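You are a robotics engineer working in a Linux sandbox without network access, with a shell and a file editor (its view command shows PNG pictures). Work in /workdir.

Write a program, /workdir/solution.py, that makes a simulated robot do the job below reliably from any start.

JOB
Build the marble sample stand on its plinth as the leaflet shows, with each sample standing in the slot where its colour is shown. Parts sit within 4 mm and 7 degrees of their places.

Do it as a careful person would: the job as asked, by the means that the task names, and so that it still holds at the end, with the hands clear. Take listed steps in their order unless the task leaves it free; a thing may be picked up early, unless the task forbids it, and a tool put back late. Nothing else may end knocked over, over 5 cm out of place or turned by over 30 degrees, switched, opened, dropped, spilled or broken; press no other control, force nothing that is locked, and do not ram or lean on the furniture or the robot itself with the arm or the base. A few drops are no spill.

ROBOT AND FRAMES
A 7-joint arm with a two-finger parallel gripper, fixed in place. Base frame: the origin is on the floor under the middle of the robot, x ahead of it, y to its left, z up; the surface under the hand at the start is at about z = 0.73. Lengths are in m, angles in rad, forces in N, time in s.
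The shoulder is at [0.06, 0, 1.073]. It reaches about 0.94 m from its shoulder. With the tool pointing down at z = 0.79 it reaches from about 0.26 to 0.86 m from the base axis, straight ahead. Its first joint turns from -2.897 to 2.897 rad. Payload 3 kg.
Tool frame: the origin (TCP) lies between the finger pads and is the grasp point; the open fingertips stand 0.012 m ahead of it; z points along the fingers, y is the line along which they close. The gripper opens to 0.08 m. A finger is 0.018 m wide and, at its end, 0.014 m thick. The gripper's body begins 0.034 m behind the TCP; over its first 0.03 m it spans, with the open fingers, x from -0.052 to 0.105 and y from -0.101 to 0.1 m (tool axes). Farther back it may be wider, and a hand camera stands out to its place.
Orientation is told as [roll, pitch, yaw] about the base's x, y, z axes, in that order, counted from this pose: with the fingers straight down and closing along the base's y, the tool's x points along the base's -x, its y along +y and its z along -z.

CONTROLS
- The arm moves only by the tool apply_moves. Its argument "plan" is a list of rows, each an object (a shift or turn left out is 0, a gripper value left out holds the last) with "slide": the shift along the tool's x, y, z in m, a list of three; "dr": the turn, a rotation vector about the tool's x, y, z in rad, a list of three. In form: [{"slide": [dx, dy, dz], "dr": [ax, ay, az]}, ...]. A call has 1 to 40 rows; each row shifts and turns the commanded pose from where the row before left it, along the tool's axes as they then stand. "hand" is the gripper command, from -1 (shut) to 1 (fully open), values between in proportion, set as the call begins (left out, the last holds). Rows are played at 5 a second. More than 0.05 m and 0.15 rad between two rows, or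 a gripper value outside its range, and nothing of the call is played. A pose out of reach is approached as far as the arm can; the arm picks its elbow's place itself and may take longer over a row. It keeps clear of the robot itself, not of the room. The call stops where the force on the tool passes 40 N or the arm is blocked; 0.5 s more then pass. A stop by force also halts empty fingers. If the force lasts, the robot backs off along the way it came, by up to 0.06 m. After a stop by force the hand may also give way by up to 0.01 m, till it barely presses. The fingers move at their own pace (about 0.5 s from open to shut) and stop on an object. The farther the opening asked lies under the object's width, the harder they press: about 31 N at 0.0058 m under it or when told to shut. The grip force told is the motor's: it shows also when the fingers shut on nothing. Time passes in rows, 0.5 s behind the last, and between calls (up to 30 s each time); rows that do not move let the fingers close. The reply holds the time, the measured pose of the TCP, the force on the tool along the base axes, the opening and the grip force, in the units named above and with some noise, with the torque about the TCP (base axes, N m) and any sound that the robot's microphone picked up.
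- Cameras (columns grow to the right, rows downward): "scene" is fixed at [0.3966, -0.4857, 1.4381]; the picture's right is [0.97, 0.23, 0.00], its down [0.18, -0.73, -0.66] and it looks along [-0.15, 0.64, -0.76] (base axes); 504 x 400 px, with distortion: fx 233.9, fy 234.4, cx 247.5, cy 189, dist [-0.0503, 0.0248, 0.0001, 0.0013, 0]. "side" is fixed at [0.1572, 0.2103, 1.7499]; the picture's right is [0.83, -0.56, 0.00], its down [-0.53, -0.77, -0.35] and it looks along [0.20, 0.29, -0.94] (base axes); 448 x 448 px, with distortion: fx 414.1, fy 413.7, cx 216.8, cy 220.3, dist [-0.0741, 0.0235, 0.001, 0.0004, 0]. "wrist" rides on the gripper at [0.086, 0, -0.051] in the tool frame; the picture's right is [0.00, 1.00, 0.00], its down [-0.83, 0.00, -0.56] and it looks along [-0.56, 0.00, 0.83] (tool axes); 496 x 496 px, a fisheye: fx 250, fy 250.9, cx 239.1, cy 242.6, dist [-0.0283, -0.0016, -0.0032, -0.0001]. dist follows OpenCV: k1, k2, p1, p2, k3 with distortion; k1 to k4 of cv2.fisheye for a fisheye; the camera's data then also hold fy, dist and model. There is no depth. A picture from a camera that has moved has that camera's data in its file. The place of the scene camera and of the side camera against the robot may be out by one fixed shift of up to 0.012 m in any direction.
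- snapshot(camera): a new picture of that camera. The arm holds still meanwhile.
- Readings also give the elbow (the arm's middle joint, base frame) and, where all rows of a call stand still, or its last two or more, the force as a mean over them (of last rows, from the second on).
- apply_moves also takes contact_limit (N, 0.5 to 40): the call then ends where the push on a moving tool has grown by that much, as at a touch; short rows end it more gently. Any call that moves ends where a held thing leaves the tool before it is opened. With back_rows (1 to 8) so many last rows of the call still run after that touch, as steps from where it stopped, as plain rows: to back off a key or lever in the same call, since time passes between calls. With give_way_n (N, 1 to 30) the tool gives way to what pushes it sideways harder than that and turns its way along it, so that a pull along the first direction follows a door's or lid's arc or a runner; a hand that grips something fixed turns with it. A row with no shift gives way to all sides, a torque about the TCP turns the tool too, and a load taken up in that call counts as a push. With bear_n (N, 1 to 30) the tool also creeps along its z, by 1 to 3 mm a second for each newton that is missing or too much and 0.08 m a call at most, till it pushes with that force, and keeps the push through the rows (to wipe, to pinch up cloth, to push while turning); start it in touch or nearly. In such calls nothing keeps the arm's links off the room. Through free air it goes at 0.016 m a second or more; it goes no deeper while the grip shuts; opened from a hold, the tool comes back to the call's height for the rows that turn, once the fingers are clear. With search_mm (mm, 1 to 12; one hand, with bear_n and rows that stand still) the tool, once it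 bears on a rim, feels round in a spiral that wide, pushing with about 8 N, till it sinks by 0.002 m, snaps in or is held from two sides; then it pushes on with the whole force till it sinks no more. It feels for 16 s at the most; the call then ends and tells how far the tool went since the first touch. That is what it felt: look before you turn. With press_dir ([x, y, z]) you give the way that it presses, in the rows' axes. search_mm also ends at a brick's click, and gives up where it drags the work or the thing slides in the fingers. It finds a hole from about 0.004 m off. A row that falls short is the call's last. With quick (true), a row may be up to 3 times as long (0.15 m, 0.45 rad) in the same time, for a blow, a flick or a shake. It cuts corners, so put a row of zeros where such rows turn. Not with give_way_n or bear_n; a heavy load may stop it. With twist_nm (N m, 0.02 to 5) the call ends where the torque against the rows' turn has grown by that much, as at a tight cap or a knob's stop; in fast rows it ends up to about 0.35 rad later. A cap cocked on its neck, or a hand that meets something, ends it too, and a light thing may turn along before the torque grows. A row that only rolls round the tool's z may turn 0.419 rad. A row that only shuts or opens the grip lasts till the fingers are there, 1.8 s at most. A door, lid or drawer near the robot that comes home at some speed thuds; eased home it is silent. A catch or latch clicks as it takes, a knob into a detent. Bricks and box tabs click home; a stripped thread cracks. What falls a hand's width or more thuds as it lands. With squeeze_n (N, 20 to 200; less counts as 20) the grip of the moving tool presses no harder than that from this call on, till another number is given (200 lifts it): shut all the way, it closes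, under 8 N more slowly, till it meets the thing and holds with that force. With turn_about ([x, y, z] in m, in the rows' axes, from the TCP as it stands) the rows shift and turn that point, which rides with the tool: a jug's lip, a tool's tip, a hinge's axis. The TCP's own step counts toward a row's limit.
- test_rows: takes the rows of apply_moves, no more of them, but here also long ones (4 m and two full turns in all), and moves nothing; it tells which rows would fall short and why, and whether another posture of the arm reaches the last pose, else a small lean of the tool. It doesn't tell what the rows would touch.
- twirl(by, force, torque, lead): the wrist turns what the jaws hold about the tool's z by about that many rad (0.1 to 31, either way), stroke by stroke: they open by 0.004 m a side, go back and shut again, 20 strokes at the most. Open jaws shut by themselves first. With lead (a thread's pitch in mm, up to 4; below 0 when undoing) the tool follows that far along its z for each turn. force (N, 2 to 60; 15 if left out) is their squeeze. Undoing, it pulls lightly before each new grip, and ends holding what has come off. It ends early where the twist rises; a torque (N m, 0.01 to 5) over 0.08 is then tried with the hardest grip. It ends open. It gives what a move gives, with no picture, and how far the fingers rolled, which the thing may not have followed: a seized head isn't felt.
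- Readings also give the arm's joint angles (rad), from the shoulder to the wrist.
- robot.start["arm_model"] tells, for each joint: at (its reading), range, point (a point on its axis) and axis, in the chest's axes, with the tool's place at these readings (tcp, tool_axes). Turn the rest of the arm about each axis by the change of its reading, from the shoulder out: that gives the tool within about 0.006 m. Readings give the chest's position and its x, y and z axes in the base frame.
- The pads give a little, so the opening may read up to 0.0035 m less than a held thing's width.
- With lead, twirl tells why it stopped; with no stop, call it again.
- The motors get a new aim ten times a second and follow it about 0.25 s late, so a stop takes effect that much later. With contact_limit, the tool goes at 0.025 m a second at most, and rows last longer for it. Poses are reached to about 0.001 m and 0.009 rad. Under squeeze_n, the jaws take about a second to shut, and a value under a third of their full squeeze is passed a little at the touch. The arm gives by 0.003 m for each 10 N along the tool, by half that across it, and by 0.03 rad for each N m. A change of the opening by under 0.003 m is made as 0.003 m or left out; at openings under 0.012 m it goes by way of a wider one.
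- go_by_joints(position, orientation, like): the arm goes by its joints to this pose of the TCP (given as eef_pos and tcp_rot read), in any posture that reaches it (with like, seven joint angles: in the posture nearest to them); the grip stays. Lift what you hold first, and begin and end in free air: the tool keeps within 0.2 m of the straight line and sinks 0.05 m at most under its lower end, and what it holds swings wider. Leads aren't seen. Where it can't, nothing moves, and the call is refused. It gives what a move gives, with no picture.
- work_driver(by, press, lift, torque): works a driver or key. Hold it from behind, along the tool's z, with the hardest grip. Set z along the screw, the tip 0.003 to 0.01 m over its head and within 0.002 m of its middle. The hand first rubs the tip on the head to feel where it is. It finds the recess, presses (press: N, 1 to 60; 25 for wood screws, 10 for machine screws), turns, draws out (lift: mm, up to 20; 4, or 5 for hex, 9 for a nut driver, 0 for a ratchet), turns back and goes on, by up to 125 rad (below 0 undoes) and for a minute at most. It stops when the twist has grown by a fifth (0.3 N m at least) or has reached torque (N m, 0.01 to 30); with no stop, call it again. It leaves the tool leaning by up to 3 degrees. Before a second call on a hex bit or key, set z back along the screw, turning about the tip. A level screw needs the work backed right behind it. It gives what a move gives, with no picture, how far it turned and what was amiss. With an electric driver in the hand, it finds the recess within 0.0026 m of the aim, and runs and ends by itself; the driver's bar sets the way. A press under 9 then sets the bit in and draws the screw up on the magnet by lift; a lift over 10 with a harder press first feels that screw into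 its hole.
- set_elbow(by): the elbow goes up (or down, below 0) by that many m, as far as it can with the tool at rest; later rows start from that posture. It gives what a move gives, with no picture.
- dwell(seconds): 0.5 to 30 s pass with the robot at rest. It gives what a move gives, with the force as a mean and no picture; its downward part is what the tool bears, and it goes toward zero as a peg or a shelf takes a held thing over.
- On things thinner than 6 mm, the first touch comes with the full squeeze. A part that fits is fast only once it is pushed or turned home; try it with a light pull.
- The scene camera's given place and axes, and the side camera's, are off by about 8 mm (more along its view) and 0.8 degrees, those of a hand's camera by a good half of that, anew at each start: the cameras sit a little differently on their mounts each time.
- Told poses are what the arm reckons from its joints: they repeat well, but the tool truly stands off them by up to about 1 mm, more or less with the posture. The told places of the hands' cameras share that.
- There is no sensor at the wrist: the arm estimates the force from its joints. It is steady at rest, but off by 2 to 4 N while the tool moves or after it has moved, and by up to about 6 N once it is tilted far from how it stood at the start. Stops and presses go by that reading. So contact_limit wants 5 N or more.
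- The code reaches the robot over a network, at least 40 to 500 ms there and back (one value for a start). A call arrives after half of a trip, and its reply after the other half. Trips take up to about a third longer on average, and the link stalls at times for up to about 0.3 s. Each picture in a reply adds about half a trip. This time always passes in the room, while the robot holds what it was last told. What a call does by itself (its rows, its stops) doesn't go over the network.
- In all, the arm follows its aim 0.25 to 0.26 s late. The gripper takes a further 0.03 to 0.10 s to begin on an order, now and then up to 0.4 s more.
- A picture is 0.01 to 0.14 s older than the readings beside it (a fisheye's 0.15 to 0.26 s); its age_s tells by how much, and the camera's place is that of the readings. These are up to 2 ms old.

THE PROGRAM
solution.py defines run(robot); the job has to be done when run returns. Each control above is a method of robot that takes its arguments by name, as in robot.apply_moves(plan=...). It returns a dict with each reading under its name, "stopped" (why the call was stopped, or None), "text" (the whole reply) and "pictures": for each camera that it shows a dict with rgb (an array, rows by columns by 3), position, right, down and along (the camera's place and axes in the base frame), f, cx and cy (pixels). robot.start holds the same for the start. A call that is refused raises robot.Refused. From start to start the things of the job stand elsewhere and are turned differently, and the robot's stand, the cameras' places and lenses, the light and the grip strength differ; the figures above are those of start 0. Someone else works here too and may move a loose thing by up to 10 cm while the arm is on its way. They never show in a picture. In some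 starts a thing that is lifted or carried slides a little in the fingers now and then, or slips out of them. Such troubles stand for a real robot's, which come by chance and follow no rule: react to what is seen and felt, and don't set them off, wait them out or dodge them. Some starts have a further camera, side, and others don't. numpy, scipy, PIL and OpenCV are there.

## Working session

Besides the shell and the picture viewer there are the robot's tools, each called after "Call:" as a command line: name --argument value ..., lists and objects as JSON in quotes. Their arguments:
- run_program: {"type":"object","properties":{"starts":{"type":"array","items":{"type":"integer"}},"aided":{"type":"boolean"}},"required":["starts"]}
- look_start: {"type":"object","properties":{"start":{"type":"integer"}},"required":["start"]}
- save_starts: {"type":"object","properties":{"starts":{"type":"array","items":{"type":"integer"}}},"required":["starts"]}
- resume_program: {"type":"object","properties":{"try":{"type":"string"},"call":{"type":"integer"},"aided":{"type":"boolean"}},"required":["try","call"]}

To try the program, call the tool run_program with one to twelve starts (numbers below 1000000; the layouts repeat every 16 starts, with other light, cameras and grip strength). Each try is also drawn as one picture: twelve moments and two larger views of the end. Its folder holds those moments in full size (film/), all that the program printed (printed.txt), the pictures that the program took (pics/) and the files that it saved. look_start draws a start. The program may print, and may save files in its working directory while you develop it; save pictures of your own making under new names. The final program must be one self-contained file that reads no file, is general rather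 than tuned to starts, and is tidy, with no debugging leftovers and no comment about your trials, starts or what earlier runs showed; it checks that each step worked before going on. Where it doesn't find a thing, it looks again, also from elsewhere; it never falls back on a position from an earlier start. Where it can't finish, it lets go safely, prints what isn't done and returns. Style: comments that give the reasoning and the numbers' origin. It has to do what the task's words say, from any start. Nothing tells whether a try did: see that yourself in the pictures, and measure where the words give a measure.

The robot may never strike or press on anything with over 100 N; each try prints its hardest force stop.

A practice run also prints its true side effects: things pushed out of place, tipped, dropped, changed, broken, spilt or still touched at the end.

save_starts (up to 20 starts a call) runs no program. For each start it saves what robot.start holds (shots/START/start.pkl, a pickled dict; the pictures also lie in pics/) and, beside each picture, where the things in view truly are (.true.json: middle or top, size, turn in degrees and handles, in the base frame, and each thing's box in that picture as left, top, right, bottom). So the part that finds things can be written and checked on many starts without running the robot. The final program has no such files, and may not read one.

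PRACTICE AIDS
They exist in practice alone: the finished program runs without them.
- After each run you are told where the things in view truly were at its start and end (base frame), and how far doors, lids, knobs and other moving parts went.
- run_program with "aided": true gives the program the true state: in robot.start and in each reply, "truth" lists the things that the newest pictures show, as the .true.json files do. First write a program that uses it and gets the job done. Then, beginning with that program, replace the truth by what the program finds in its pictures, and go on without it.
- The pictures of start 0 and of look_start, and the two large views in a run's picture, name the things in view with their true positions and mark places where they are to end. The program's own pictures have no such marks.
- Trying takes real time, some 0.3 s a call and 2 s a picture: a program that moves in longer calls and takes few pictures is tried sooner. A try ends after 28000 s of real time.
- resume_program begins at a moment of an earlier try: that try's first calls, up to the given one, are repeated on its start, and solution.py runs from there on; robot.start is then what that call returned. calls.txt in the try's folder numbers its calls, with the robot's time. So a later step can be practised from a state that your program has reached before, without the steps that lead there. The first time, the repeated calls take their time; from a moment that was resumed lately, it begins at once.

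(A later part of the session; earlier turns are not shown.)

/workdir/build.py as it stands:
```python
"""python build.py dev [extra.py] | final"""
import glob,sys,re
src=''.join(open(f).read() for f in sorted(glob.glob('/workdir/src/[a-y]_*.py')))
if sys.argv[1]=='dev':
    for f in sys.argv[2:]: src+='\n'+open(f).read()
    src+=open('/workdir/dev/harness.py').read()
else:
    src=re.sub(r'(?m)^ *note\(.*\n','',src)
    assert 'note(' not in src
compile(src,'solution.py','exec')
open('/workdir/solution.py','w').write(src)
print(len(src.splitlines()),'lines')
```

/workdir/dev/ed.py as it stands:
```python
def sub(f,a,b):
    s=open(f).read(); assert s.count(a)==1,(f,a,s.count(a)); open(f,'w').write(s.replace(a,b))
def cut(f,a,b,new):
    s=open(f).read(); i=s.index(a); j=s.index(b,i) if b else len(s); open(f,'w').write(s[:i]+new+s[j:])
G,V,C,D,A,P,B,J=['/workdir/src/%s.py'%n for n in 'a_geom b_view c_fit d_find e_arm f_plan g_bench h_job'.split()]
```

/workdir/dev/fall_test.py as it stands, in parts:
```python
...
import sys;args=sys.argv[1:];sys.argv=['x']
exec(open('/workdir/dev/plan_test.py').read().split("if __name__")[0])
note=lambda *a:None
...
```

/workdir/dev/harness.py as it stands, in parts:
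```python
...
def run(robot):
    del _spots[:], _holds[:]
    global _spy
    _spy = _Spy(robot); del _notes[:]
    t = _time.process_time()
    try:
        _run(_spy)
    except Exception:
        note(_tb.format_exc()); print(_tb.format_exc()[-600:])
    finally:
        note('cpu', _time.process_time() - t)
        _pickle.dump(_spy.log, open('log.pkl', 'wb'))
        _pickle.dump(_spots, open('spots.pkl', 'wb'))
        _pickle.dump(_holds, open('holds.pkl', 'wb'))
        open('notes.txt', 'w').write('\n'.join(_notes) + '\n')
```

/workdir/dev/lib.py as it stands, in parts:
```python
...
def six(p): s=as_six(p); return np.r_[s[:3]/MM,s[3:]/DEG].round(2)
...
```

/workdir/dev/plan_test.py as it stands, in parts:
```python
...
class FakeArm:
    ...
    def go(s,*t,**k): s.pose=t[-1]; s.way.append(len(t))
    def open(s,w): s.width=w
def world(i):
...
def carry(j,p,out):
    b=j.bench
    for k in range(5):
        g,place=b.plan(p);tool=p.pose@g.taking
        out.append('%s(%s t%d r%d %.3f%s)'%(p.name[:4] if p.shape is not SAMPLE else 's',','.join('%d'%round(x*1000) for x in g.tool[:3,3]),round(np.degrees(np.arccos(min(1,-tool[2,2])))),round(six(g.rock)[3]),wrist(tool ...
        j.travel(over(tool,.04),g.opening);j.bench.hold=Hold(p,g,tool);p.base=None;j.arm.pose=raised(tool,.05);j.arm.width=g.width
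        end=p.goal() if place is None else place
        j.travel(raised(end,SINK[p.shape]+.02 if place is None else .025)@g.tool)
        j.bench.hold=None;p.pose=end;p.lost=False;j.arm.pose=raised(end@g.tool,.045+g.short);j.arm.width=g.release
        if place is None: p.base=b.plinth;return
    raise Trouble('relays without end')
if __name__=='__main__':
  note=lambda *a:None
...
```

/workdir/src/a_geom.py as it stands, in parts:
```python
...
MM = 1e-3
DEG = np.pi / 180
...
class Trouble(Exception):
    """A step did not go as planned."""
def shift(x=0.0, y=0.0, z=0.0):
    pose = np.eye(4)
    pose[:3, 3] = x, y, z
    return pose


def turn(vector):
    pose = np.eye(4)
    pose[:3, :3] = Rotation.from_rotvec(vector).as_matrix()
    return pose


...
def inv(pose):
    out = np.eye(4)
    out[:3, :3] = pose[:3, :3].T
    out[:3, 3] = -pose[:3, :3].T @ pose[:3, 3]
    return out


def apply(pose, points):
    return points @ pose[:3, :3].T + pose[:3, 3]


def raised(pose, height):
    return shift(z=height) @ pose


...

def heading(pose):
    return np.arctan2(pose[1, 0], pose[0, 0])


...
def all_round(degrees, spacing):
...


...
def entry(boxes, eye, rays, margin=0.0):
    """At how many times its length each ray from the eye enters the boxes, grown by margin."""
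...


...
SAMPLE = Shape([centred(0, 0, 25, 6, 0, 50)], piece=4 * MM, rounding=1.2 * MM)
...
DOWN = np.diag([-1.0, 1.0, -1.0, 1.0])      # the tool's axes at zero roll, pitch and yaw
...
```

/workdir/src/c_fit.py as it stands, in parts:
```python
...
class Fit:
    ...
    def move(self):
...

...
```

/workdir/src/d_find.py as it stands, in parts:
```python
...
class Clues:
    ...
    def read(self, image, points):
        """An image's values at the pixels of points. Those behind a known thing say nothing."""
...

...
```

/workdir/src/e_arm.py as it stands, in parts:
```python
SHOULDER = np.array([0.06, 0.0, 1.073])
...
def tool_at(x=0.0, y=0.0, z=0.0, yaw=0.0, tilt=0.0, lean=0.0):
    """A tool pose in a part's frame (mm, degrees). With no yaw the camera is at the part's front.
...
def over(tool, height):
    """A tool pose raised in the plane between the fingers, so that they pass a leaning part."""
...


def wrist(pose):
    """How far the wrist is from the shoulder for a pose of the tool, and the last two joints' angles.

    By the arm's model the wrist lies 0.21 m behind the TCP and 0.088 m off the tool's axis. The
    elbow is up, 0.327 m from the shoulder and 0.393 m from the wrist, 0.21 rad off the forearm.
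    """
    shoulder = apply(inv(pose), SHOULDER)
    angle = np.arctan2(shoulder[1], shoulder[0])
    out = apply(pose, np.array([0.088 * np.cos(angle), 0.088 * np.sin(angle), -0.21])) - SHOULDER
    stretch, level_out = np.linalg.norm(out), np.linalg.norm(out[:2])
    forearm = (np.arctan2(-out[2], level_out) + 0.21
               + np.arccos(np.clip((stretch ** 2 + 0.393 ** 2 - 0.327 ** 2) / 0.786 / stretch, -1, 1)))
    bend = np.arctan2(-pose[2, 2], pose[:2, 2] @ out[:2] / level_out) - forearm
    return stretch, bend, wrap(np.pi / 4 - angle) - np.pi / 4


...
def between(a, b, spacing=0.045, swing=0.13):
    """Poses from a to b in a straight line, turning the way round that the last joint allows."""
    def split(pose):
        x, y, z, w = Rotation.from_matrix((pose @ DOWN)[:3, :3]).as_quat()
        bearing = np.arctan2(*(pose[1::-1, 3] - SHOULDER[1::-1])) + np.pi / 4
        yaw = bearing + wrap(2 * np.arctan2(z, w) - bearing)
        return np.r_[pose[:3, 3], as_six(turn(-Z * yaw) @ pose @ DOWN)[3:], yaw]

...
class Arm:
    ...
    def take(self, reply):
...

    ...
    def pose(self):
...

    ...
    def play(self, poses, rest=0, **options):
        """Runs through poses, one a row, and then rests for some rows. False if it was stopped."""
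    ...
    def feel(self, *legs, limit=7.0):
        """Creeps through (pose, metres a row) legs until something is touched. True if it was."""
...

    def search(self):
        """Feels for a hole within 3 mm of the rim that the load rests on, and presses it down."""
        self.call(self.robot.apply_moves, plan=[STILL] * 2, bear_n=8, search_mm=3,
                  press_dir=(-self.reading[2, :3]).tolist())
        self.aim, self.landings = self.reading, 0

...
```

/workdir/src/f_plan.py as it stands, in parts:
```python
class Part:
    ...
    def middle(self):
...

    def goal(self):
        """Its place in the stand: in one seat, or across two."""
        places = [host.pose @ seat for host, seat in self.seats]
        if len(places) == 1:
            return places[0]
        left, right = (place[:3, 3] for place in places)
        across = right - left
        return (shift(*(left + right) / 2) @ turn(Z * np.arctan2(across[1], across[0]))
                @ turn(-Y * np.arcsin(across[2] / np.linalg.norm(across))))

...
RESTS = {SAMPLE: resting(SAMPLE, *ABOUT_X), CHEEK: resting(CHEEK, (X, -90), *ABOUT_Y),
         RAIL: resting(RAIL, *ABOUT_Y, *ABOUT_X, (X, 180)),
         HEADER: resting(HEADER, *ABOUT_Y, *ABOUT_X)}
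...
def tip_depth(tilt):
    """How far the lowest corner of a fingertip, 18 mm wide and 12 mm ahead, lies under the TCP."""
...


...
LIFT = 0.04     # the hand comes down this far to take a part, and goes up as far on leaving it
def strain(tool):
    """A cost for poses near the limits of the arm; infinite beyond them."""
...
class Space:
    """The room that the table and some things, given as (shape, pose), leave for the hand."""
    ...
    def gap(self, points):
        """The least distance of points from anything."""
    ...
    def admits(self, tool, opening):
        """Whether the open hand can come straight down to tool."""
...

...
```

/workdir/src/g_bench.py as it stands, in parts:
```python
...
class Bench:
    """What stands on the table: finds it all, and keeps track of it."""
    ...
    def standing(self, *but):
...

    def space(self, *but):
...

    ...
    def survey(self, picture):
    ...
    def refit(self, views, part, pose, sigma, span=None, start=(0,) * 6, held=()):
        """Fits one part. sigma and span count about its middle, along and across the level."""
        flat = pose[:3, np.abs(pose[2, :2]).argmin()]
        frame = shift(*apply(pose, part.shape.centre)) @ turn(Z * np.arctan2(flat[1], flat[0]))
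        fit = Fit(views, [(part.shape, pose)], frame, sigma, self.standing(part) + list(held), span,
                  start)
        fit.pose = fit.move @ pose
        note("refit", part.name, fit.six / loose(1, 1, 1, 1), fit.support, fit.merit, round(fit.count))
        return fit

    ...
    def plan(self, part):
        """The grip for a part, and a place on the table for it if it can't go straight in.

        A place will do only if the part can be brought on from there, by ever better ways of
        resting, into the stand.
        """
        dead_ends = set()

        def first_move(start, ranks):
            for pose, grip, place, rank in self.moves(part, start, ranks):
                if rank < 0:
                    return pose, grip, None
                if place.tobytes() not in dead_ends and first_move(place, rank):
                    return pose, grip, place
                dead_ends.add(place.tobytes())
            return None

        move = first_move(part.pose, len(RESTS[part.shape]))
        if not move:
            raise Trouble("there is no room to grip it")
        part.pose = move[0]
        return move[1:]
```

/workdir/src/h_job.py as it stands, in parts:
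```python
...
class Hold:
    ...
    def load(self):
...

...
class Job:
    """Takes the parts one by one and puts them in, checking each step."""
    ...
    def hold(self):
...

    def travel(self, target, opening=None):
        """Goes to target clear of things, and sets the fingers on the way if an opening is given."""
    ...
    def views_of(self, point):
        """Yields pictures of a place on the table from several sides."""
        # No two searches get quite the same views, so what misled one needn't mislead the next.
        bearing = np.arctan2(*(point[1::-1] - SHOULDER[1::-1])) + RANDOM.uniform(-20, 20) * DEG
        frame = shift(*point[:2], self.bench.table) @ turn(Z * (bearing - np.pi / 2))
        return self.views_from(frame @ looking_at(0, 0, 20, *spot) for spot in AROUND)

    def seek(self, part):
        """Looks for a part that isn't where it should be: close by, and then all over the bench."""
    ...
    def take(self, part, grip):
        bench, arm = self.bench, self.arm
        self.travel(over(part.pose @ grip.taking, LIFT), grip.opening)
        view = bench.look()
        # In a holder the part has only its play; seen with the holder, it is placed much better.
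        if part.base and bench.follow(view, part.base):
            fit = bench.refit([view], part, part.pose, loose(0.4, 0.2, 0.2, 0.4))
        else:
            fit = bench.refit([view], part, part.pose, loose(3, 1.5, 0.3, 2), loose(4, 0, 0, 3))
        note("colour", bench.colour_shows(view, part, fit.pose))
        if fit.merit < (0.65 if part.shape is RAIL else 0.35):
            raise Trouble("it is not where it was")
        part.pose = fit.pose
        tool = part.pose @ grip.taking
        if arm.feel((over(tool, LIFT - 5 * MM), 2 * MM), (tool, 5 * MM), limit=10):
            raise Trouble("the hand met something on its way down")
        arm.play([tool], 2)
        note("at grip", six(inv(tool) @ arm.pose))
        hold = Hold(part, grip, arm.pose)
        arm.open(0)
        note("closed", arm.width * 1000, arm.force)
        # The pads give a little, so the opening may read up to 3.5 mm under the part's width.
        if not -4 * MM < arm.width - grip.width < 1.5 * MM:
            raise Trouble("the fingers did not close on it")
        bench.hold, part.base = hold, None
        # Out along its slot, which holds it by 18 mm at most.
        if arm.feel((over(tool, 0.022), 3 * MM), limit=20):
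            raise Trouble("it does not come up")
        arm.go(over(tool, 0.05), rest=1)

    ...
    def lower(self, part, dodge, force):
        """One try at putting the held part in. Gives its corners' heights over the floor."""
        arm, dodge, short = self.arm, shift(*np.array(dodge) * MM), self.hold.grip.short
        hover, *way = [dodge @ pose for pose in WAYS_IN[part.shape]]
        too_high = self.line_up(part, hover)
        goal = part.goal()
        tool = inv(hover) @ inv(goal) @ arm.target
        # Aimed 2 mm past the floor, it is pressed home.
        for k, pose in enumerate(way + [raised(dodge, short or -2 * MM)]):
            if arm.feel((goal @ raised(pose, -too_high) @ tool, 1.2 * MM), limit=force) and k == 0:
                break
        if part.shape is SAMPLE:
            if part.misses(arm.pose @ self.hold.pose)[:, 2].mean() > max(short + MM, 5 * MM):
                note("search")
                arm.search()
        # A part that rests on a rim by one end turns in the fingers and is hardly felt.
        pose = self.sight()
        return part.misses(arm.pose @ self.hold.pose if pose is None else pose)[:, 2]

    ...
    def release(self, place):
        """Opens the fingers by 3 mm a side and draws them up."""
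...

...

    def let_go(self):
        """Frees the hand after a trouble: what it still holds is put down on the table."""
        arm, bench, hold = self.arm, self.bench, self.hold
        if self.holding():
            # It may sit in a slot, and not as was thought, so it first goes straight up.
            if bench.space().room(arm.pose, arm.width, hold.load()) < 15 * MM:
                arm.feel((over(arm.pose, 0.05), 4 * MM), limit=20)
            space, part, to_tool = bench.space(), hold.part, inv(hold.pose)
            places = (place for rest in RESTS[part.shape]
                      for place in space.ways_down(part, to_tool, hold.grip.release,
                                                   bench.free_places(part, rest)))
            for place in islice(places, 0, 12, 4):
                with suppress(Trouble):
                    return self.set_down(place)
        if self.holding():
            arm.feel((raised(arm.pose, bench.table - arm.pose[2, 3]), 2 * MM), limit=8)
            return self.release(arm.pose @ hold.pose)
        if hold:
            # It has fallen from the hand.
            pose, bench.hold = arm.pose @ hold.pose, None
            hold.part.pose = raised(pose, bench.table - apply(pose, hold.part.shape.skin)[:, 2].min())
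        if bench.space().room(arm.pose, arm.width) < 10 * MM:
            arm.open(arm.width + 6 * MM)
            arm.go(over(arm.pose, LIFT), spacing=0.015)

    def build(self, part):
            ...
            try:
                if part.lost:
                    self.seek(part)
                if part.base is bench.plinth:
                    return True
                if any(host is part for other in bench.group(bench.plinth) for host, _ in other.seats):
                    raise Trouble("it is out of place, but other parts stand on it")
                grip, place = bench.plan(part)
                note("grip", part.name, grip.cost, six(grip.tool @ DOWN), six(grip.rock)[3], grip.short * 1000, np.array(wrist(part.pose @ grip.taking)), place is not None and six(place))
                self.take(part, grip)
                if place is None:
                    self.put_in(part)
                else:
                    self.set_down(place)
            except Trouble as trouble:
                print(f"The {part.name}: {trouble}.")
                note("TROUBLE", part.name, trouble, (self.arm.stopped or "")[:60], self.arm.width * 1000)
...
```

View /workdir/pics/t.png

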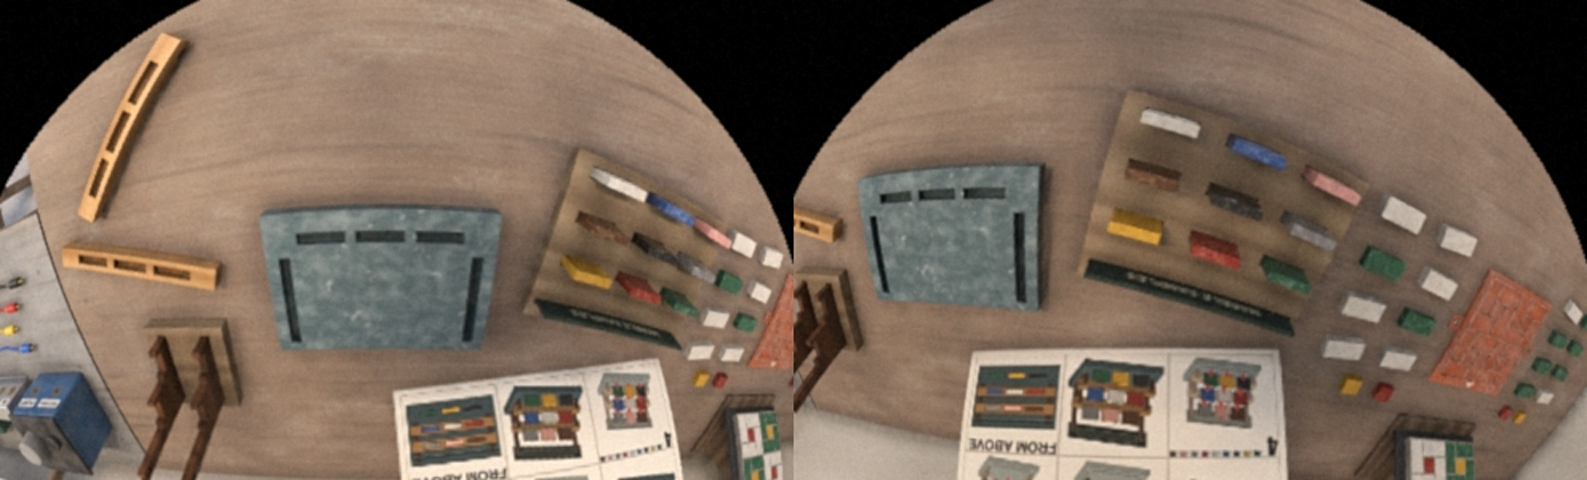

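```bash
cd /workdir && python - <<'E'
exec(open('dev/ed.py').read())
open(P,'a').write('''
    def way_out(self, part, toward):
        """How to draw a part into the open: the pose of shut fingers on it, and a level shift.

        The way leads toward a point of the free table, give or take a right angle. The part may
        graze things by 3 mm, since they only turn it.
        """
        above = apply(part.pose, part.shape.core.mean(0)) + 0.2 * Z
        top = above - Z * entry(part.shape.solids, apply(inv(part.pose), above), -part.pose[2:3, :3])
        points = apply(raised(part.pose, 3 * MM), part.shape.skin)
        floating, lengths, ways = Space(self.things, 0), np.arange(0, 0.15, 0.01), []
        for bearing in np.arctan2(*(toward - top)[1::-1]) + all_round(181, 15) - np.pi / 2:
            steps = lengths[:, None] * apply(turn(Z * bearing), X)
            gaps = np.array([floating.gap(points + at) for at in steps])
            gains = np.where(np.minimum.accumulate(gaps) > -3 * MM, gaps - gaps[0] - lengths / 10, 0)
            ways.append((gains.max(), steps[:gains.argmax() + 1]))
        tools = [shift(*top) @ tool_at(0, 0, tip_depth(tilt), yaw, tilt)
                 for tilt in (0, 20, 40) for yaw in range(0, 360, 30)]
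        for gain, steps in sorted(ways, key=lambda way: -way[0]):
            for tool in tools * bool(gain > 5 * MM):
                if all(strain(shift(*at) @ tool) < 6 and self.admits(shift(*at) @ tool, MM)
                       for at in steps):
                    return tool, shift(*steps[-1])
        raise Trouble("there is no room to grip it")
''')
sub(B,'''        if not move:
            raise Trouble("there is no room to grip it")
        part.pose = move[0]
        return move[1:]
''','''        part.pose, grip, place = move or (part.pose, None, None)
        return grip, place
''')
sub(B,'''        """The grip for a part, and a place on the table for it if it can't go straight in.
''','''        """The grip for a part, if any, and a place on the table if it can't go straight in.
''')
sub(J,'''                note("grip", part.name, grip.cost''','''                if grip is None:
                    self.drag(part)
                    continue
                note("grip", part.name, grip.cost''')
sub(J,'''    def let_go(self):''','''    def drag(self, part):
        """Draws a part that can't be gripped into the open, with the shut fingers pressed on it."""
        arm, bench = self.arm, self.bench
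        tool, way = bench.space(part).way_out(part, apply(bench.plinth.pose, -0.2 * Y))
        note("drag", part.name, six(tool @ DOWN), six(way))
        self.travel(raised(tool, LIFT), MM)
        if not arm.feel((raised(tool, 8 * MM), 2.5 * MM), (raised(tool, -8 * MM), 1.2 * MM)):
            raise Trouble("it is not where it was")
        arm.bear([arm.target] * 4 + between(arm.target, way @ arm.target, 4 * MM))
        part.pose, part.lost = way @ part.pose, True
        arm.go(raised(arm.pose, LIFT), spacing=0.015)

    def let_go(self):''')
cut(A,'''    def search(self):''','''    def open(''','''    def bear(self, poses, rest=0, **options):
        """Runs through poses while the tool presses down with 8 N, which may take it lower."""
        self.play(poses, rest, bear_n=8, press_dir=(-self.reading[2, :3]).tolist(), **options)
        self.aim, self.landings = self.reading, 0

''')
sub(J,'''                note("search")
                arm.search()
''','''                note("search")
                # It rests on the rim, so the slot is felt for.
                arm.bear([], 2, search_mm=3)
''')
sub(J,'''        if arm.feel((over(tool, 0.022), 3 * MM), limit=20):
            raise Trouble("it does not come up")
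        arm.go(over(tool, 0.05), rest=1)''','''        if arm.feel((raised(tool, 0.022), 3 * MM), limit=20):
            raise Trouble("it does not come up")
        arm.go(raised(tool, 0.05), rest=1)''')
sub(J,"# Out along its slot, which holds it by 18 mm at most.","# Gently out of its slot, which holds it by 18 mm at most.")
E
cat dev/lib.py | head -30; python - <<'E'
exec(open('/workdir/dev/ed.py').read())
sub('/workdir/dev/plan_test.py','''        g,place=b.plan(p);tool=p.pose@g.taking
''','''        g,place=b.plan(p)
        if g is None:
            tool,way=b.space(p).way_out(p,apply(b.plinth.pose,-0.2*Y));out.append('DRAG(%d,%d t%d)'%(*(apply(inv(b.plinth.pose),way[:3,3])-inv(b.plinth.pose)[:3,3])[:2]*1000,round(np.degrees(np.arccos(min(1,-tool[2,2]))))))
            j.travel(raised(tool,.04),MM);j.arm.pose=raised(way@tool,.04);p.pose=way@p.pose
            low=apply(p.pose,p.shape.skin)[:,2].min()-.73
            if Space(b.standing(p),0).gap(apply(raised(p.pose,.002-low),p.shape.skin))>0: p.pose=raised(p.pose,-low)
            continue
        tool=p.pose@g.taking
''')
sub('/workdir/dev/plan_test.py','for k in range(5):','for k in range(7):')
E
(FT=550 timeout 560 python dev/fall_test.py 3 40 '[5,6,7,8,9,10,11,12,13]' > /tmp/f1.txt 2>&1 &) ; FT=550 timeout 560 python dev/fall_test.py 2 24 '[0,1,2,3,4,4]' > /tmp/f2.txt 2>&1; sleep 20; cat /tmp/f1.txt /tmp/f2.txt | grep "DRAG\|!!\|Error" | cut -c1-200; wc -l /tmp/f?.txt
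```

```text
import glob,os,pickle,json,sys
_src=''.join(open(f).read() for f in sorted(glob.glob('/workdir/src/[a-y]_*.py')))
exec(compile(_src,'src','exec'))
np.set_printoptions(suppress=True,linewidth=200,precision=3)
sys.path.insert(0,'/workdir')
def start(i): return pickle.load(open(f'/workdir/shots/{i}/start.pkl','rb'))
def truth(i):
    cwd=os.getcwd(); os.chdir('/workdir'); import truthtab; t=truthtab.things(i%16); os.chdir(cwd); return t
def tpose(t,z):
    return shift(t['centre'][0],t['centre'][1],z)@turn(Z*t['yaw']*DEG)
def mosaic(ims,cols,path,sc=1,rot=True):
    ims=[cv2.resize(np.ascontiguousarray((i[::-1,::-1] if rot else i).clip(0,255).astype(np.uint8)),None,fx=sc,fy=sc,interpolation=cv2.INTER_CUBIC) for i in ims]
    while len(ims)%cols: ims.append(np.zeros_like(ims[0]))
    cv2.imwrite(path,np.vstack([np.hstack(ims[r:r+cols]) for r in range(0,len(ims),cols)])[:,:,::-1])
def overlay(view,parts,others=(),sc=3,crop=True,pad=25,col=(0,255,255)):
    e=Edges(view,parts,others,3)
    im=cv2.resize(((view.rgb/255)**0.75*255).clip(0,255).astype(np.uint8),None,fx=sc,fy=sc,interpolation=cv2.INTER_CUBIC)
    m,miss=agreement(e.place,e.quality,np.zeros(len(e.place)),1.5)
    for p,q in zip(e.pixels,m):
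        cv2.circle(im,tuple(np.rint(((p+.5)*sc-.5)*8).astype(int).tolist()),8,(0,255,0) if q>.4 else (255,255,0) if q>.15 else (255,0,0),-1,cv2.LINE_AA,3)
    if crop and len(e.pixels):
        a=(e.pixels.min(0)-pad).clip(0).astype(int)*sc;b=(e.pixels.max(0)+pad).astype(int)*sc
        im=im[a[1]:b[1],a[0]:b[0]]
    return im[::-1,::-1]
def sheet(ims,path,W=1500):
    rows=[];row=[];w=0
    for i in ims:
        if row and w+i.shape[1]>W: rows.append(row);row=[];w=0
        row.append(i);w+=i.shape[1]+4
    rows.append(row);out=[]
1 left cheek rest 2 h0.730 gap 2 1s DRAG(-98,49 t20) !! there is no room to grip it
9 left cheek rest 2 h0.730 gap 4 1s DRAG(-89,-4 t20) !! there is no room to grip it
15 header rest 3 h0.730 gap 2 0s !! there is no room to grip it
7 header rest 3 h0.730 gap 13 1s !! there is no room to grip it
6 header rest 4 h0.730 gap 6 0s !! there is no room to grip it
8 header rest 3 h0.730 gap 0 0s !! there is no room to grip it
10 header rest 3 h0.730 gap 1 24s DRAG(23,32 t0) !! there is no room to grip it
9 header rest 4 h0.730 gap 1 1s !! there is no room to grip it
0 header rest 4 h0.730 gap -0 0s !! there is no room to grip it
  24 /tmp/f1.txt
  24 /tmp/f2.txt
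  48 total
```

```bash
cd /workdir && sleep 120; cat /tmp/f1.txt | cut -c1-170; cat /tmp/f2.txt | grep -v header | cut -c1-170
```

```text
12 left sample  rest 1 h0.748 gap 1 1s s(0,7,33 t0 r0 0.609 RELAY) s(0,13,41 t50 r0 0.533 RELAY) s(0,0,43 t10 r0 0.447)
3 centre sampl rest 1 h0.748 gap 2 2s s(0,7,25 t0 r0 0.634 RELAY) s(0,10,41 t50 r0 0.509 RELAY) s(0,0,55 t0 r0 0.426)
14 right sample rest 1 h0.748 gap 2 4s s(0,7,25 t0 r0 0.513 RELAY) s(0,10,41 t50 r0 0.657 RELAY) s(0,0,43 t10 r0 0.423)
6 left sample  rest 2 h0.748 gap 2 1s s(0,-7,25 t0 r0 0.611 RELAY) s(0,-13,41 t50 r0 0.469 RELAY) s(0,0,43 t10 r0 0.420)
3 right sample rest 1 h0.748 gap 2 2s s(0,7,25 t0 r0 0.597 RELAY) s(0,10,41 t50 r0 0.393 RELAY) s(0,0,43 t10 r0 0.423)
12 right sample rest 2 h0.748 gap 2 2s s(0,-7,25 t0 r0 0.613 RELAY) s(0,-10,41 t50 r0 0.460 RELAY) s(0,0,43 t10 r0 0.418)
14 right sample rest 1 h0.748 gap 2 4s s(0,7,25 t0 r0 0.532 RELAY) s(0,10,41 t50 r0 0.657 RELAY) s(0,0,43 t10 r0 0.423)
2 right sample rest 2 h0.748 gap 0 4s s(0,-7,25 t0 r0 0.497 RELAY) s(0,-10,41 t50 r0 0.369 RELAY) s(0,0,43 t10 r0 0.389)
7 right sample rest 1 h0.748 gap 2 2s s(0,10,25 t20 r0 0.643 RELAY) s(0,10,41 t50 r0 0.377 RELAY) s(0,0,43 t10 r0 0.420)
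13 centre sampl rest 1 h0.748 gap 2 3s s(0,7,25 t0 r0 0.544 RELAY) s(0,10,41 t50 r0 0.626 RELAY) s(0,0,55 t0 r0 0.392)
6 right sample rest 1 h0.748 gap 2 2s s(0,7,25 t0 r0 0.612 RELAY) s(0,10,41 t50 r0 0.393 RELAY) s(0,0,43 t10 r0 0.423)
13 centre sampl rest 2 h0.748 gap 2 0s s(0,-10,41 t50 r0 0.699 RELAY) s(0,0,55 t0 r0 0.392)
10 right sample rest 1 h0.748 gap 2 1s s(0,7,25 t0 r0 0.603 RELAY) s(0,10,41 t50 r0 0.381 RELAY) s(0,0,43 t10 r0 0.418)
7 right sample rest 1 h0.748 gap 2 0s s(0,13,41 t40 r0 0.445 RELAY) s(0,0,43 t10 r0 0.407)
0 left sample  rest 2 h0.748 gap 2 4s s(0,-7,25 t0 r0 0.679 RELAY) s(0,-10,41 t50 r0 0.460 RELAY) s(0,0,43 t10 r0 0.418)
5 right sample rest 2 h0.748 gap 2 0s s(0,-10,41 t50 r0 0.663 RELAY) s(0,0,45 t25 r0 0.392)
2 right sample rest 2 h0.748 gap 2 6s s(0,-7,25 t0 r0 0.627 RELAY) s(0,-10,41 t50 r0 0.486 RELAY) s(0,0,45 t25 r0 0.414)
13 left sample  rest 1 h0.748 gap 2 1s s(0,7,25 t0 r0 0.449 RELAY) s(0,10,41 t50 r0 0.344 RELAY) s(0,0,55 t0 r0 0.392)
1 right sample rest 1 h0.748 gap 2 2s s(0,7,25 t0 r0 0.510 RELAY) s(0,13,41 t50 r0 0.385 RELAY) s(0,0,43 t10 r0 0.358)
8 right sample rest 2 h0.748 gap 2 6s s(0,-7,25 t0 r0 0.636 RELAY) s(0,-10,41 t50 r0 0.649 RELAY) s(0,0,45 t25 r0 0.460)
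12 left sample  rest 2 h0.748 gap 2 3s s(0,-7,25 t0 r0 0.658 RELAY) s(0,-10,41 t50 r0 0.460 RELAY) s(0,0,43 t10 r0 0.418)
10 centre sampl rest 1 h0.748 gap 2 1s s(0,7,25 t0 r0 0.540 RELAY) s(0,10,41 t50 r0 0.381 RELAY) s(0,0,55 t0 r0 0.439)
14 right sample rest 2 h0.748 gap 2 3s s(0,-7,25 t0 r0 0.609 RELAY) s(0,-10,41 t50 r0 0.393 RELAY) s(0,0,45 t25 r0 0.456)
3 centre sampl rest 1 h0.748 gap 2 3s s(-13,7,25 t0 r0 0.543 RELAY) s(0,10,41 t50 r0 0.399 RELAY) s(0,0,55 t0 r0 0.426)
5 centre sampl rest 1 h0.748 gap 2 2s s(0,7,25 t0 r0 0.403 RELAY) s(0,10,41 t50 r0 0.344 RELAY) s(0,0,55 t0 r0 0.360)
15 right sample rest 2 h0.748 gap 2 1s s(0,-7,25 t0 r0 0.655 RELAY) s(0,-10,41 t50 r0 0.415 RELAY) s(0,0,43 t10 r0 0.418)
3 right sample rest 1 h0.748 gap 2 3s s(0,7,25 t0 r0 0.583 RELAY) s(0,10,41 t50 r0 0.393 RELAY) s(0,0,43 t10 r0 0.423)
13 right sample rest 2 h0.748 gap 2 1s s(0,-10,41 t20 r0 0.668 RELAY) s(0,-13,41 t50 r0 0.457 RELAY) s(0,0,43 t10 r0 0.372)
6 right sample rest 1 h0.748 gap 1 3s s(0,7,25 t0 r0 0.565 RELAY) s(0,10,41 t50 r0 0.393 RELAY) s(0,0,43 t10 r0 0.423)
10 centre sampl rest 2 h0.748 gap 2 4s s(0,-7,25 t0 r0 0.422 RELAY) s(0,-10,41 t50 r0 0.672 RELAY) s(0,0,55 t0 r0 0.439)
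3 centre sampl rest 2 h0.748 gap 2 3s s(0,-7,25 t0 r0 0.602 RELAY) s(0,-10,41 t50 r0 0.393 RELAY) s(0,0,55 t0 r0 0.426)
3 centre sampl rest 2 h0.748 gap 2 2s s(0,-7,25 t0 r0 0.529 RELAY) s(0,-10,41 t50 r0 0.393 RELAY) s(0,0,55 t0 r0 0.426)
12 right sample rest 1 h0.748 gap 2 0s s(0,13,41 t40 r0 0.611 RELAY) s(0,0,45 t25 r0 0.447)
14 right sample rest 2 h0.748 gap 2 5s s(0,-7,25 t0 r0 0.513 RELAY) s(0,-10,41 t50 r0 0.657 RELAY) s(0,0,43 t10 r0 0.437)
2 centre sampl rest 2 h0.748 gap 2 2s s(0,-10,25 t20 r0 0.593 RELAY) s(0,-10,41 t50 r0 0.486 RELAY) s(0,0,55 t0 r0 0.374)
2 left sample  rest 1 h0.748 gap 2 1s s(0,7,25 t0 r0 0.476 RELAY) s(0,10,41 t50 r0 0.434 RELAY) s(0,0,45 t25 r0 0.362)
2 centre sampl rest 1 h0.748 gap 2 0s s(0,13,25 t40 r0 0.488 RELAY) s(0,0,55 t0 r0 0.352)
1 right sample rest 2 h0.748 gap 2 0s s(0,-13,25 t40 r0 0.632 RELAY) s(0,0,43 t10 r0 0.372)
0 left sample  rest 1 h0.748 gap 2 1s s(0,7,41 t0 r0 0.655 RELAY) s(0,13,41 t50 r0 0.533 RELAY) s(0,0,43 t10 r0 0.447)
13 right sample rest 2 h0.748 gap 2 4s s(0,-7,25 t0 r0 0.624 RELAY) s(0,-13,41 t50 r0 0.385 RELAY) s(0,0,43 t10 r0 0.372)
13 right cheek rest 1 h0.730 gap 8 0s righ(0,-39,28 t20 r0 0.675 RELAY) righ(0,2,70 t60 r0 0.297)
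4 back rail rest 5 h0.730 gap 30 1s back(-90,0,-17 t40 r0 0.443 RELAY) back(-90,0,-7 t50 r0 0.375 RELAY) back(0,0,-8 t0 r0 0.360)
7 front rail rest 5 h0.730 gap 30 1s fron(-90,0,-17 t40 r0 0.390 RELAY) fron(-90,0,-7 t50 r0 0.452 RELAY) fron(0,0,-8 t0 r0 0.422)
15 front rail rest 3 h0.730 gap 12 2s fron(90,5,-12 t40 r0 0.636 RELAY) fron(90,0,-7 t50 r0 0.622 RELAY) fron(0,0,-8 t0 r0 0.388)
1 left cheek rest 2 h0.730 gap 2 1s DRAG(-98,49 t20) !! there is no room to grip it
13 front rail rest 4 h0.730 gap 11 1s fron(-62,-13,-12 t40 r0 0.462 RELAY) fron(-90,0,-7 t50 r0 0.549 RELAY) fron(0,0,-8 t0 r0 0.370)
9 left cheek rest 2 h0.730 gap 4 1s DRAG(-89,-4 t20) !! there is no room to grip it
2 front rail rest 4 h0.730 gap 30 1s fron(-90,-5,-12 t40 r0 0.359 RELAY) fron(-90,0,-7 t50 r0 0.544 RELAY) fron(0,0,-8 t0 r0 0.362)
10 front rail rest 5 h0.730 gap 30 1s fron(-90,0,-17 t40 r0 0.465 RELAY) fron(-90,0,-7 t50 r0 0.421 RELAY) fron(0,0,-8 t0 r0 0.427)
14 left cheek rest 1 h0.730 gap 11 0s left(0,-37,28 t0 r0 0.634 RELAY) left(0,2,70 t60 r0 0.464)
11 back rail rest 3 h0.730 gap 7 1s back(-62,13,-12 t40 r0 0.655 RELAY) back(-90,0,-7 t40 r0 0.252 RELAY) back(0,0,-8 t0 r0 0.360)
9 back rail rest 5 h0.730 gap 25 2s back(90,0,-17 t40 r0 0.629 RELAY) back(90,0,-7 t50 r0 0.375 RELAY) back(0,0,-8 t0 r0 0.360)
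13 front rail rest 4 h0.730 gap 30 1s fron(-90,-5,-12 t40 r0 0.425 RELAY) fron(-90,0,-7 t50 r0 0.549 RELAY) fron(0,0,-8 t0 r0 0.370)
7 right cheek rest 1 h0.730 gap 3 0s righ(0,-39,28 t20 r0 0.662 RELAY) righ(0,2,70 t60 r0 0.479)
9 front rail rest 4 h0.730 gap 30 1s fron(90,-5,-12 t40 r0 0.597 RELAY) fron(90,0,-7 t40 r0 0.223 RELAY) fron(0,0,-8 t0 r0 0.360)
3 right cheek rest 1 h0.730 gap 15 0s righ(0,-40,28 t40 r0 0.650 RELAY) righ(0,2,70 t60 r0 0.464)
6 left cheek rest 1 h0.730 gap -0 0s left(0,-37,28 t0 r0 0.604 RELAY) left(0,2,70 t60 r0 0.464)
```

```bash
cd /workdir && python - <<'E'
exec(open('dev/ed.py').read())
cut(P,'''    def way_out(''',None,'''    def way_out(self, part, toward):
        """How to draw a part into the open: the pose of shut fingers on it, and a level shift.

        The best way gains most room round the part, and leads toward a point of the free table.
        The part may graze things by 3 mm, since that only turns it.
        """
        shape, back = part.shape, inv(part.pose)
        above = apply(part.pose, shape.core.mean(0)) + 0.2 * Z
        top = above - Z * entry(shape.solids, apply(back, above), -back[None, :3, 2])
        points, floating = apply(raised(part.pose, 3 * MM), shape.skin), Space(self.things, 0)
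        lengths, ways = np.arange(0, 0.13, 0.01), []
        for aside in all_round(181, 15) - np.pi / 2:
            steps = np.outer(lengths, apply(turn(Z * (bearing_of(toward - top) + aside)), X))
            gaps = np.array([floating.gap(points + at) for at in steps])
            gains = gaps - gaps[0] + lengths * (np.cos(aside) - 0.5) / 4
            gains *= np.minimum.accumulate(gaps) > -3 * MM
            ways.append((gains.max(), steps[:gains.argmax() + 1]))
        tools = [shift(*top) @ tool_at(0, 0, tip_depth(tilt), yaw, tilt)
                 for tilt in (0, 20, 40) for yaw in range(0, 360, 30)]
        for gain, steps in sorted(ways, key=lambda way: -way[0]):
            for tool in tools if gain > 5 * MM else ():
                if all(strain(shift(*at) @ tool) < 6 and self.admits(shift(*at) @ tool, MM)
                       for at in steps):
                    return tool, shift(*steps[-1])
        raise Trouble("there is no room to grip it")
''')
sub(G,'''def heading(pose):
    return np.arctan2(pose[1, 0], pose[0, 0])
''','''def bearing_of(vector):
    return np.arctan2(vector[1], vector[0])


def heading(pose):
    return bearing_of(pose[:, 0])
''')
sub(A,"angle = np.arctan2(shoulder[1], shoulder[0])","angle = bearing_of(shoulder)")
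sub(A,"bearing = np.arctan2(*(pose[1::-1, 3] - SHOULDER[1::-1])) + np.pi / 4","bearing = bearing_of(pose[:3, 3] - SHOULDER) + np.pi / 4")
sub(P,"turn(Z * np.arctan2(across[1], across[0]))","turn(Z * bearing_of(across))")
sub(B,"turn(Z * np.arctan2(flat[1], flat[0]))","turn(Z * bearing_of(flat))")
sub(J,"bearing = np.arctan2(*(point[1::-1] - SHOULDER[1::-1])) +","bearing = bearing_of(point - SHOULDER) +")
E
cat > dev/gap_test.py <<'E'
# flat samples between rack and plinth
import sys;args=sys.argv[1:];sys.argv=['x']
exec(open('/workdir/dev/plan_test.py').read().split("if __name__")[0])
note=lambda *a:None
rng=np.random.default_rng(int(args[0]))
for case in range(int(args[1])):
    i=int(rng.integers(16));k=int(rng.integers(5,14));j=world(i);b=j.bench
    for p in b.parts[:k]: p.pose=p.goal();p.base=b.plinth
    p=b.parts[k]
    for t in range(3000):
        x,y=rng.uniform(-.22,.1),rng.uniform(-.15,.1)
        pose=b.plinth.pose@shift(x,y,-.022)@turn(Z*rng.uniform(0,6.3))@RESTS[SAMPLE][1]
        if Space(b.standing(p),0).gap(apply(pose,p.shape.skin))>0: break
    p.pose=pose;p.base=None;out=[];t=time.time()
    try: carry(j,p,out)
    except Trouble as e: out.append('!! '+str(e))
    print(i,k,'at %.0f,%.0f'%(x*1000,y*1000),'%ds'%(time.time()-t),' '.join(out),flush=True)
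E
(timeout 500 python dev/gap_test.py 1 25 > /tmp/f1.txt 2>&1 &) ; timeout 500 python dev/gap_test.py 2 25 > /tmp/f2.txt 2>&1; sleep 30; cat /tmp/f1.txt /tmp/f2.txt | grep "DRAG\|!!\|Error" | cut -c1-200; wc -l /tmp/f?.txt
```

```text
9 13 at -153,76 2s !! there is no room to grip it
12 5 at -190,91 0s !! there is no room to grip it
7 6 at -167,79 2s DRAG(-8,-5 t20) !! there is no room to grip it
12 8 at -173,93 0s !! there is no room to grip it
10 10 at -127,-124 3s DRAG(102,-61 t0) s(0,7,25 t0 r0 0.402 RELAY) s(0,10,41 t50 r0 0.381 RELAY) s(0,0,55 t0 r0 0.439)
6 7 at -138,-109 5s DRAG(100,-65 t20) s(0,7,25 t0 r0 0.411 RELAY) s(0,10,41 t50 r0 0.393 RELAY) s(0,0,55 t0 r0 0.426)
0 13 at -163,81 0s !! there is no room to grip it
  25 /tmp/f1.txt
  25 /tmp/f2.txt
  50 total
```

```bash
cd /workdir && cat > dev/x_drag.py <<'E'

# ---- dev: lays parts flat and drags them
_plan = Bench.plan
def _do(self, picture):
    b = self.bench; b.survey(picture)
    for k, rest, spot in ((5, 1, (-0.135, -0.125, 25)), (2, 3, (0.0, -0.112, 2))):
        part = b.parts[k]
        place = b.plinth.pose @ shift(spot[0], spot[1], -0.022) @ turn(Z * spot[2] * DEG) @ RESTS[part.shape][rest if k == 5 else 0]
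        if k == 5:
            grip, _ = b.plan(part); self.take(part, grip)
            up = b.plinth.pose @ shift(spot[0], spot[1] - .03, -0.012) @ turn(Z * spot[2] * DEG) @ turn(X * -25 * DEG)
            self.travel(raised(up, .03) @ inv(self.hold.pose)); self.arm.go(up @ inv(self.hold.pose))
            self.release(up)
        part.lost = True
        for _ in range(2):
            try:
                self.seek(part)
                self.drag(part)
                note('expected', part.middle() * 1000, self.arm.force)
            except Trouble as e: note('TROUBLE', e)
        self.seek(part)
Job.do = _do
E
python build.py dev dev/x_drag.py
```

```text
2058 lines
```

Call:
run_program --starts '[122,145]' --aided true

```text
start 122: the program ran to its end; ended at 235 s after 77 calls; force stops 0; side effects: none; picture: runs/024_start122/film.png
truly, at the start (base frame, m): stepped cheek middle [0.743, 0.498, 0.823], turned -39.0 degrees; stepped cheek middle [0.794, 0.456, 0.823], turned -39.0 degrees; slotted rail middle [0.596, 0.155, 0.742], turned -36.0 degrees; slotted rail middle [0.718, 0.197, 0.742], turned -24.0 degrees; header sign middle [0.328, 0.622, 0.759], turned -40.0 degrees; black marble sample middle [0.254, 0.534, 0.761], turned -40.0 degrees; yellow marble sample middle [0.352, 0.524, 0.761], turned -40.0 degrees; green marble sample middle [0.226, 0.629, 0.761], turned -40.0 degrees; red marble sample middle [0.289, 0.576, 0.761], turned -40.0 degrees; white marble sample middle [0.281, 0.439, 0.761], turned -40.0 degrees; blue marble sample middle [0.218, 0.492, 0.761], turned -40.0 degrees; brown marble sample middle [0.317, 0.482, 0.761], turned -40.0 degrees; pink marble sample middle [0.156, 0.545, 0.761],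 turned -40.0 degrees; grey marble sample middle [0.191, 0.587, 0.761], turned -40.0 degrees; sample holder middle [0.273, 0.557, 0.739], turned -40.0 degrees; white marble tile middle [0.117, 0.707, 0.737], turned -49.0 degrees
truly, at the end (base frame, m): stepped cheek middle [0.743, 0.498, 0.823], turned -39.0 degrees; stepped cheek middle [0.794, 0.456, 0.823], turned -39.0 degrees; slotted rail middle [0.596, 0.155, 0.742], turned -36.0 degrees; slotted rail middle [0.718, 0.197, 0.742], turned -24.0 degrees; header sign middle [0.328, 0.622, 0.759], turned -40.0 degrees; black marble sample middle [0.436, 0.233, 0.736], turned -14.0 degrees; yellow marble sample middle [0.352, 0.524, 0.761], turned -40.0 degrees; green marble sample middle [0.226, 0.629, 0.761], turned -40.0 degrees; red marble sample middle [0.289, 0.576, 0.761], turned -40.0 degrees; white marble sample middle [0.281, 0.439, 0.761], turned -40.0 degrees; blue marble sample middle [0.218, 0.492, 0.761], turned -40.0 degrees; brown marble sample middle [0.317, 0.482, 0.761], turned -40.0 degrees; pink marble sample middle [0.156, 0.545, 0.761], turned -40.0 degrees; grey marble sample middle [0.191, 0.587, 0.761], turned -40.0 degrees; stand plinth middle [0.564, 0.423, 0.741], turned -45.0 degrees; cheek holder middle [0.769, 0.477, 0.742], turned -39.0 degrees
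The stand is built, and every part was seen in its place.

start 145: the program ran to its end; ended at 216 s after 77 calls; force stops 0; side effects: none; picture: runs/024_start145/film.png
truly, at the start (base frame, m): stepped cheek middle [0.727, -0.338, 0.823], turned -104.0 degrees; stepped cheek middle [0.711, -0.402, 0.823], turned -104.0 degrees; slotted rail middle [0.421, -0.282, 0.742], turned 169.0 degrees; slotted rail middle [0.605, -0.364, 0.742], turned -91.0 degrees; header sign middle [0.626, 0.186, 0.759], turned -97.0 degrees; black marble sample middle [0.511, 0.201, 0.761], turned -97.0 degrees; yellow marble sample middle [0.556, 0.113, 0.761], turned -97.0 degrees; green marble sample middle [0.576, 0.275, 0.761], turned -97.0 degrees; red marble sample middle [0.566, 0.194, 0.761], turned -97.0 degrees; white marble sample middle [0.447, 0.126, 0.761], turned -97.0 degrees; blue marble sample middle [0.457, 0.208, 0.761], turned -97.0 degrees; brown marble sample middle [0.501, 0.119, 0.761], turned -97.0 degrees; pink marble sample middle [0.467, 0.289, 0.761], turned -97.0 degrees; grey marble sample middle [0.522, 0.282, 0.761], turned -97.0 degrees; sample holder middle [0.541, 0.197, 0.739], turned -97.0 degrees; white marble tile middle [0.532, 0.417, 0.737], turned -94.0 degrees
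truly, at the end (base frame, m): stepped cheek middle [0.727, -0.338, 0.823], turned -104.0 degrees; stepped cheek middle [0.711, -0.402, 0.823], turned -104.0 degrees; slotted rail middle [0.421, -0.282, 0.742], turned 169.0 degrees; slotted rail middle [0.605, -0.364, 0.742], turned -91.0 degrees; header sign middle [0.626, 0.186, 0.759], turned -97.0 degrees; black marble sample middle [0.413, -0.157, 0.736], turned -56.0 degrees; yellow marble sample middle [0.556, 0.113, 0.761], turned -97.0 degrees; green marble sample middle [0.576, 0.275, 0.761], turned -97.0 degrees; red marble sample middle [0.566, 0.194, 0.761], turned -97.0 degrees; white marble sample middle [0.447, 0.126, 0.761], turned -97.0 degrees; blue marble sample middle [0.457, 0.208, 0.761], turned -97.0 degrees; brown marble sample middle [0.501, 0.119, 0.761], turned -97.0 degrees; pink marble sample middle [0.467, 0.289, 0.761], turned -97.0 degrees; grey marble sample middle [0.522, 0.282, 0.761], turned -97.0 degrees; stand plinth middle [0.648, -0.1, 0.741], turned -90.0 degrees; cheek holder middle [0.719, -0.37, 0.742], turned -104.0 degrees
The stand is built, and every part was seen in its place.
```

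```bash
cd /workdir && grep -H "drag\|TROUBLE\|found\|expected" runs/024*/notes.txt | sed 's/runs.//; s/notes.txt//' | cut -c1-190; python - <<'E'
import pickle,numpy as np
for s in (122,145):
    L=pickle.load(open(f'/workdir/runs/024_start{s}/log.pkl','rb'))
    for i,(n,k,r) in enumerate(L):
        if 'bear_n' in k: print(i,len(k['plan']),L[i-1][2]['eef_pos'],r['eef_pos'],r['ft_force'],r['stopped'],r['time']-L[i-1][2]['time'],[t['centre'] for t in r['truth'] if 'black' in t['name']])
E
```

```text
024_start122/:[35] found left sample of the front row 0.48 0.65 None [375.41, 410.41, 741.83, -79.09, 14.31, 5.64] [378.35, 434.88, 746.03]
024_start122/:[35] drag left sample of the front row [378.35, 434.88, 764.29, 0.0, 0.0, 90.0] [34.36, -114.98, 0.0, 0.0, 0.0, 0.0]
024_start122/:[40] expected [412.71, 319.9, 746.03] [3.3, -0.5, 0.2]
024_start122/:[47] found left sample of the front row 0.53 0.74 None [400.95, 323.18, 736.54, -88.54, 11.27, -9.63] [406.72, 347.5, 736.92]
024_start122/:[47] drag left sample of the front row [406.72, 347.5, 754.92, 0.0, 0.0, 90.0] [30.7, -116.01, 0.0, 0.0, 0.0, 0.0]
024_start122/:[52] expected [437.43, 231.49, 736.92] [1.8, -0.5, -1.4]
024_start122/:[59] found left sample of the front row 0.47 0.7 None [431.59, 208.78, 736.91, -88.77, 11.82, -10.6] [437.77, 233.0, 737.18]
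024_start122/:[65] found front rail 0.48 0.69 None [597.09, 154.56, 755.52, 0.8, -0.36, -35.78] [597.21, 154.69, 743.52]
024_start122/:[65] TROUBLE there is no room to grip it
024_start122/:[71] found front rail 0.51 0.78 None [597.21, 154.42, 755.12, 0.9, -0.37, -35.76] [597.33, 154.58, 743.12]
024_start122/:[71] TROUBLE there is no room to grip it
024_start122/:[77] found front rail 0.5 0.76 None [597.05, 154.52, 755.46, 0.86, -0.32, -35.74] [597.17, 154.66, 743.46]
024_start145/:[35] found left sample of the front row 0.49 0.71 None [499.61, 26.07, 740.73, -65.4, 45.75, -36.45] [520.07, 39.49, 745.86]
024_start145/:[35] drag left sample of the front row [520.07, 39.49, 764.16, 0.0, 0.0, 90.0] [-54.63, -106.84, 0.0, 0.0, 0.0, 0.0]
024_start145/:[40] expected [465.44, -67.35, 745.86] [0.2, -1.3, -1.9]
024_start145/:[47] found left sample of the front row 0.54 0.75 None [454.7, -71.29, 736.5, -81.2, 43.74, -43.71] [475.48, -57.38, 736.82]
024_start145/:[47] drag left sample of the front row [475.48, -57.38, 754.82, 0.0, 0.0, 90.0] [-63.46, -101.85, 0.0, 0.0, 0.0, 0.0]
024_start145/:[52] expected [412.02, -159.23, 736.82] [1.2, 0.2, -0.9]
024_start145/:[59] found left sample of the front row 0.5 0.74 None [392.19, -172.95, 736.86, -81.15, 44.17, -43.41] [412.99, -159.08, 737.1]
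024_start145/:[65] found front rail 0.48 0.8 None [420.88, -284.22, 754.86, 0.36, 0.01, -11.61] [420.89, -284.14, 742.86]
024_start145/:[65] TROUBLE there is no room to grip it
024_start145/:[71] found front rail 0.49 0.78 None [421.1, -284.17, 754.81, -0.19, 0.02, -11.57] [421.09, -284.21, 742.81]
024_start145/:[71] TROUBLE there is no room to grip it
024_start145/:[77] found front rail 0.49 0.81 None [421.13, -284.19, 754.5, 0.26, 0.04, -11.61] [421.13, -284.14, 742.5]
39 34 [0.3766, 0.4352, 0.7695] [0.4097, 0.323, 0.7544] [-0.6, 3.8, 6.0] None 7.599999999999994 [[0.405, 0.347, 0.736]]
51 34 [0.4066, 0.3473, 0.7546] [0.4379, 0.2317, 0.7544] [1.1, 4.8, 9.1] None 7.599999999999994 [[0.437, 0.233, 0.736]]
39 34 [0.52, 0.0395, 0.7667] [0.4671, -0.0691, 0.7543] [2.9, 1.3, 9.2] None 7.3999999999999915 [[0.476, -0.055, 0.736]]
51 34 [0.4749, -0.0576, 0.7543] [0.4123, -0.1593, 0.7541] [1.4, 1.2, 8.0] None 7.300000000000011 [[0.413, -0.157, 0.736]]
```

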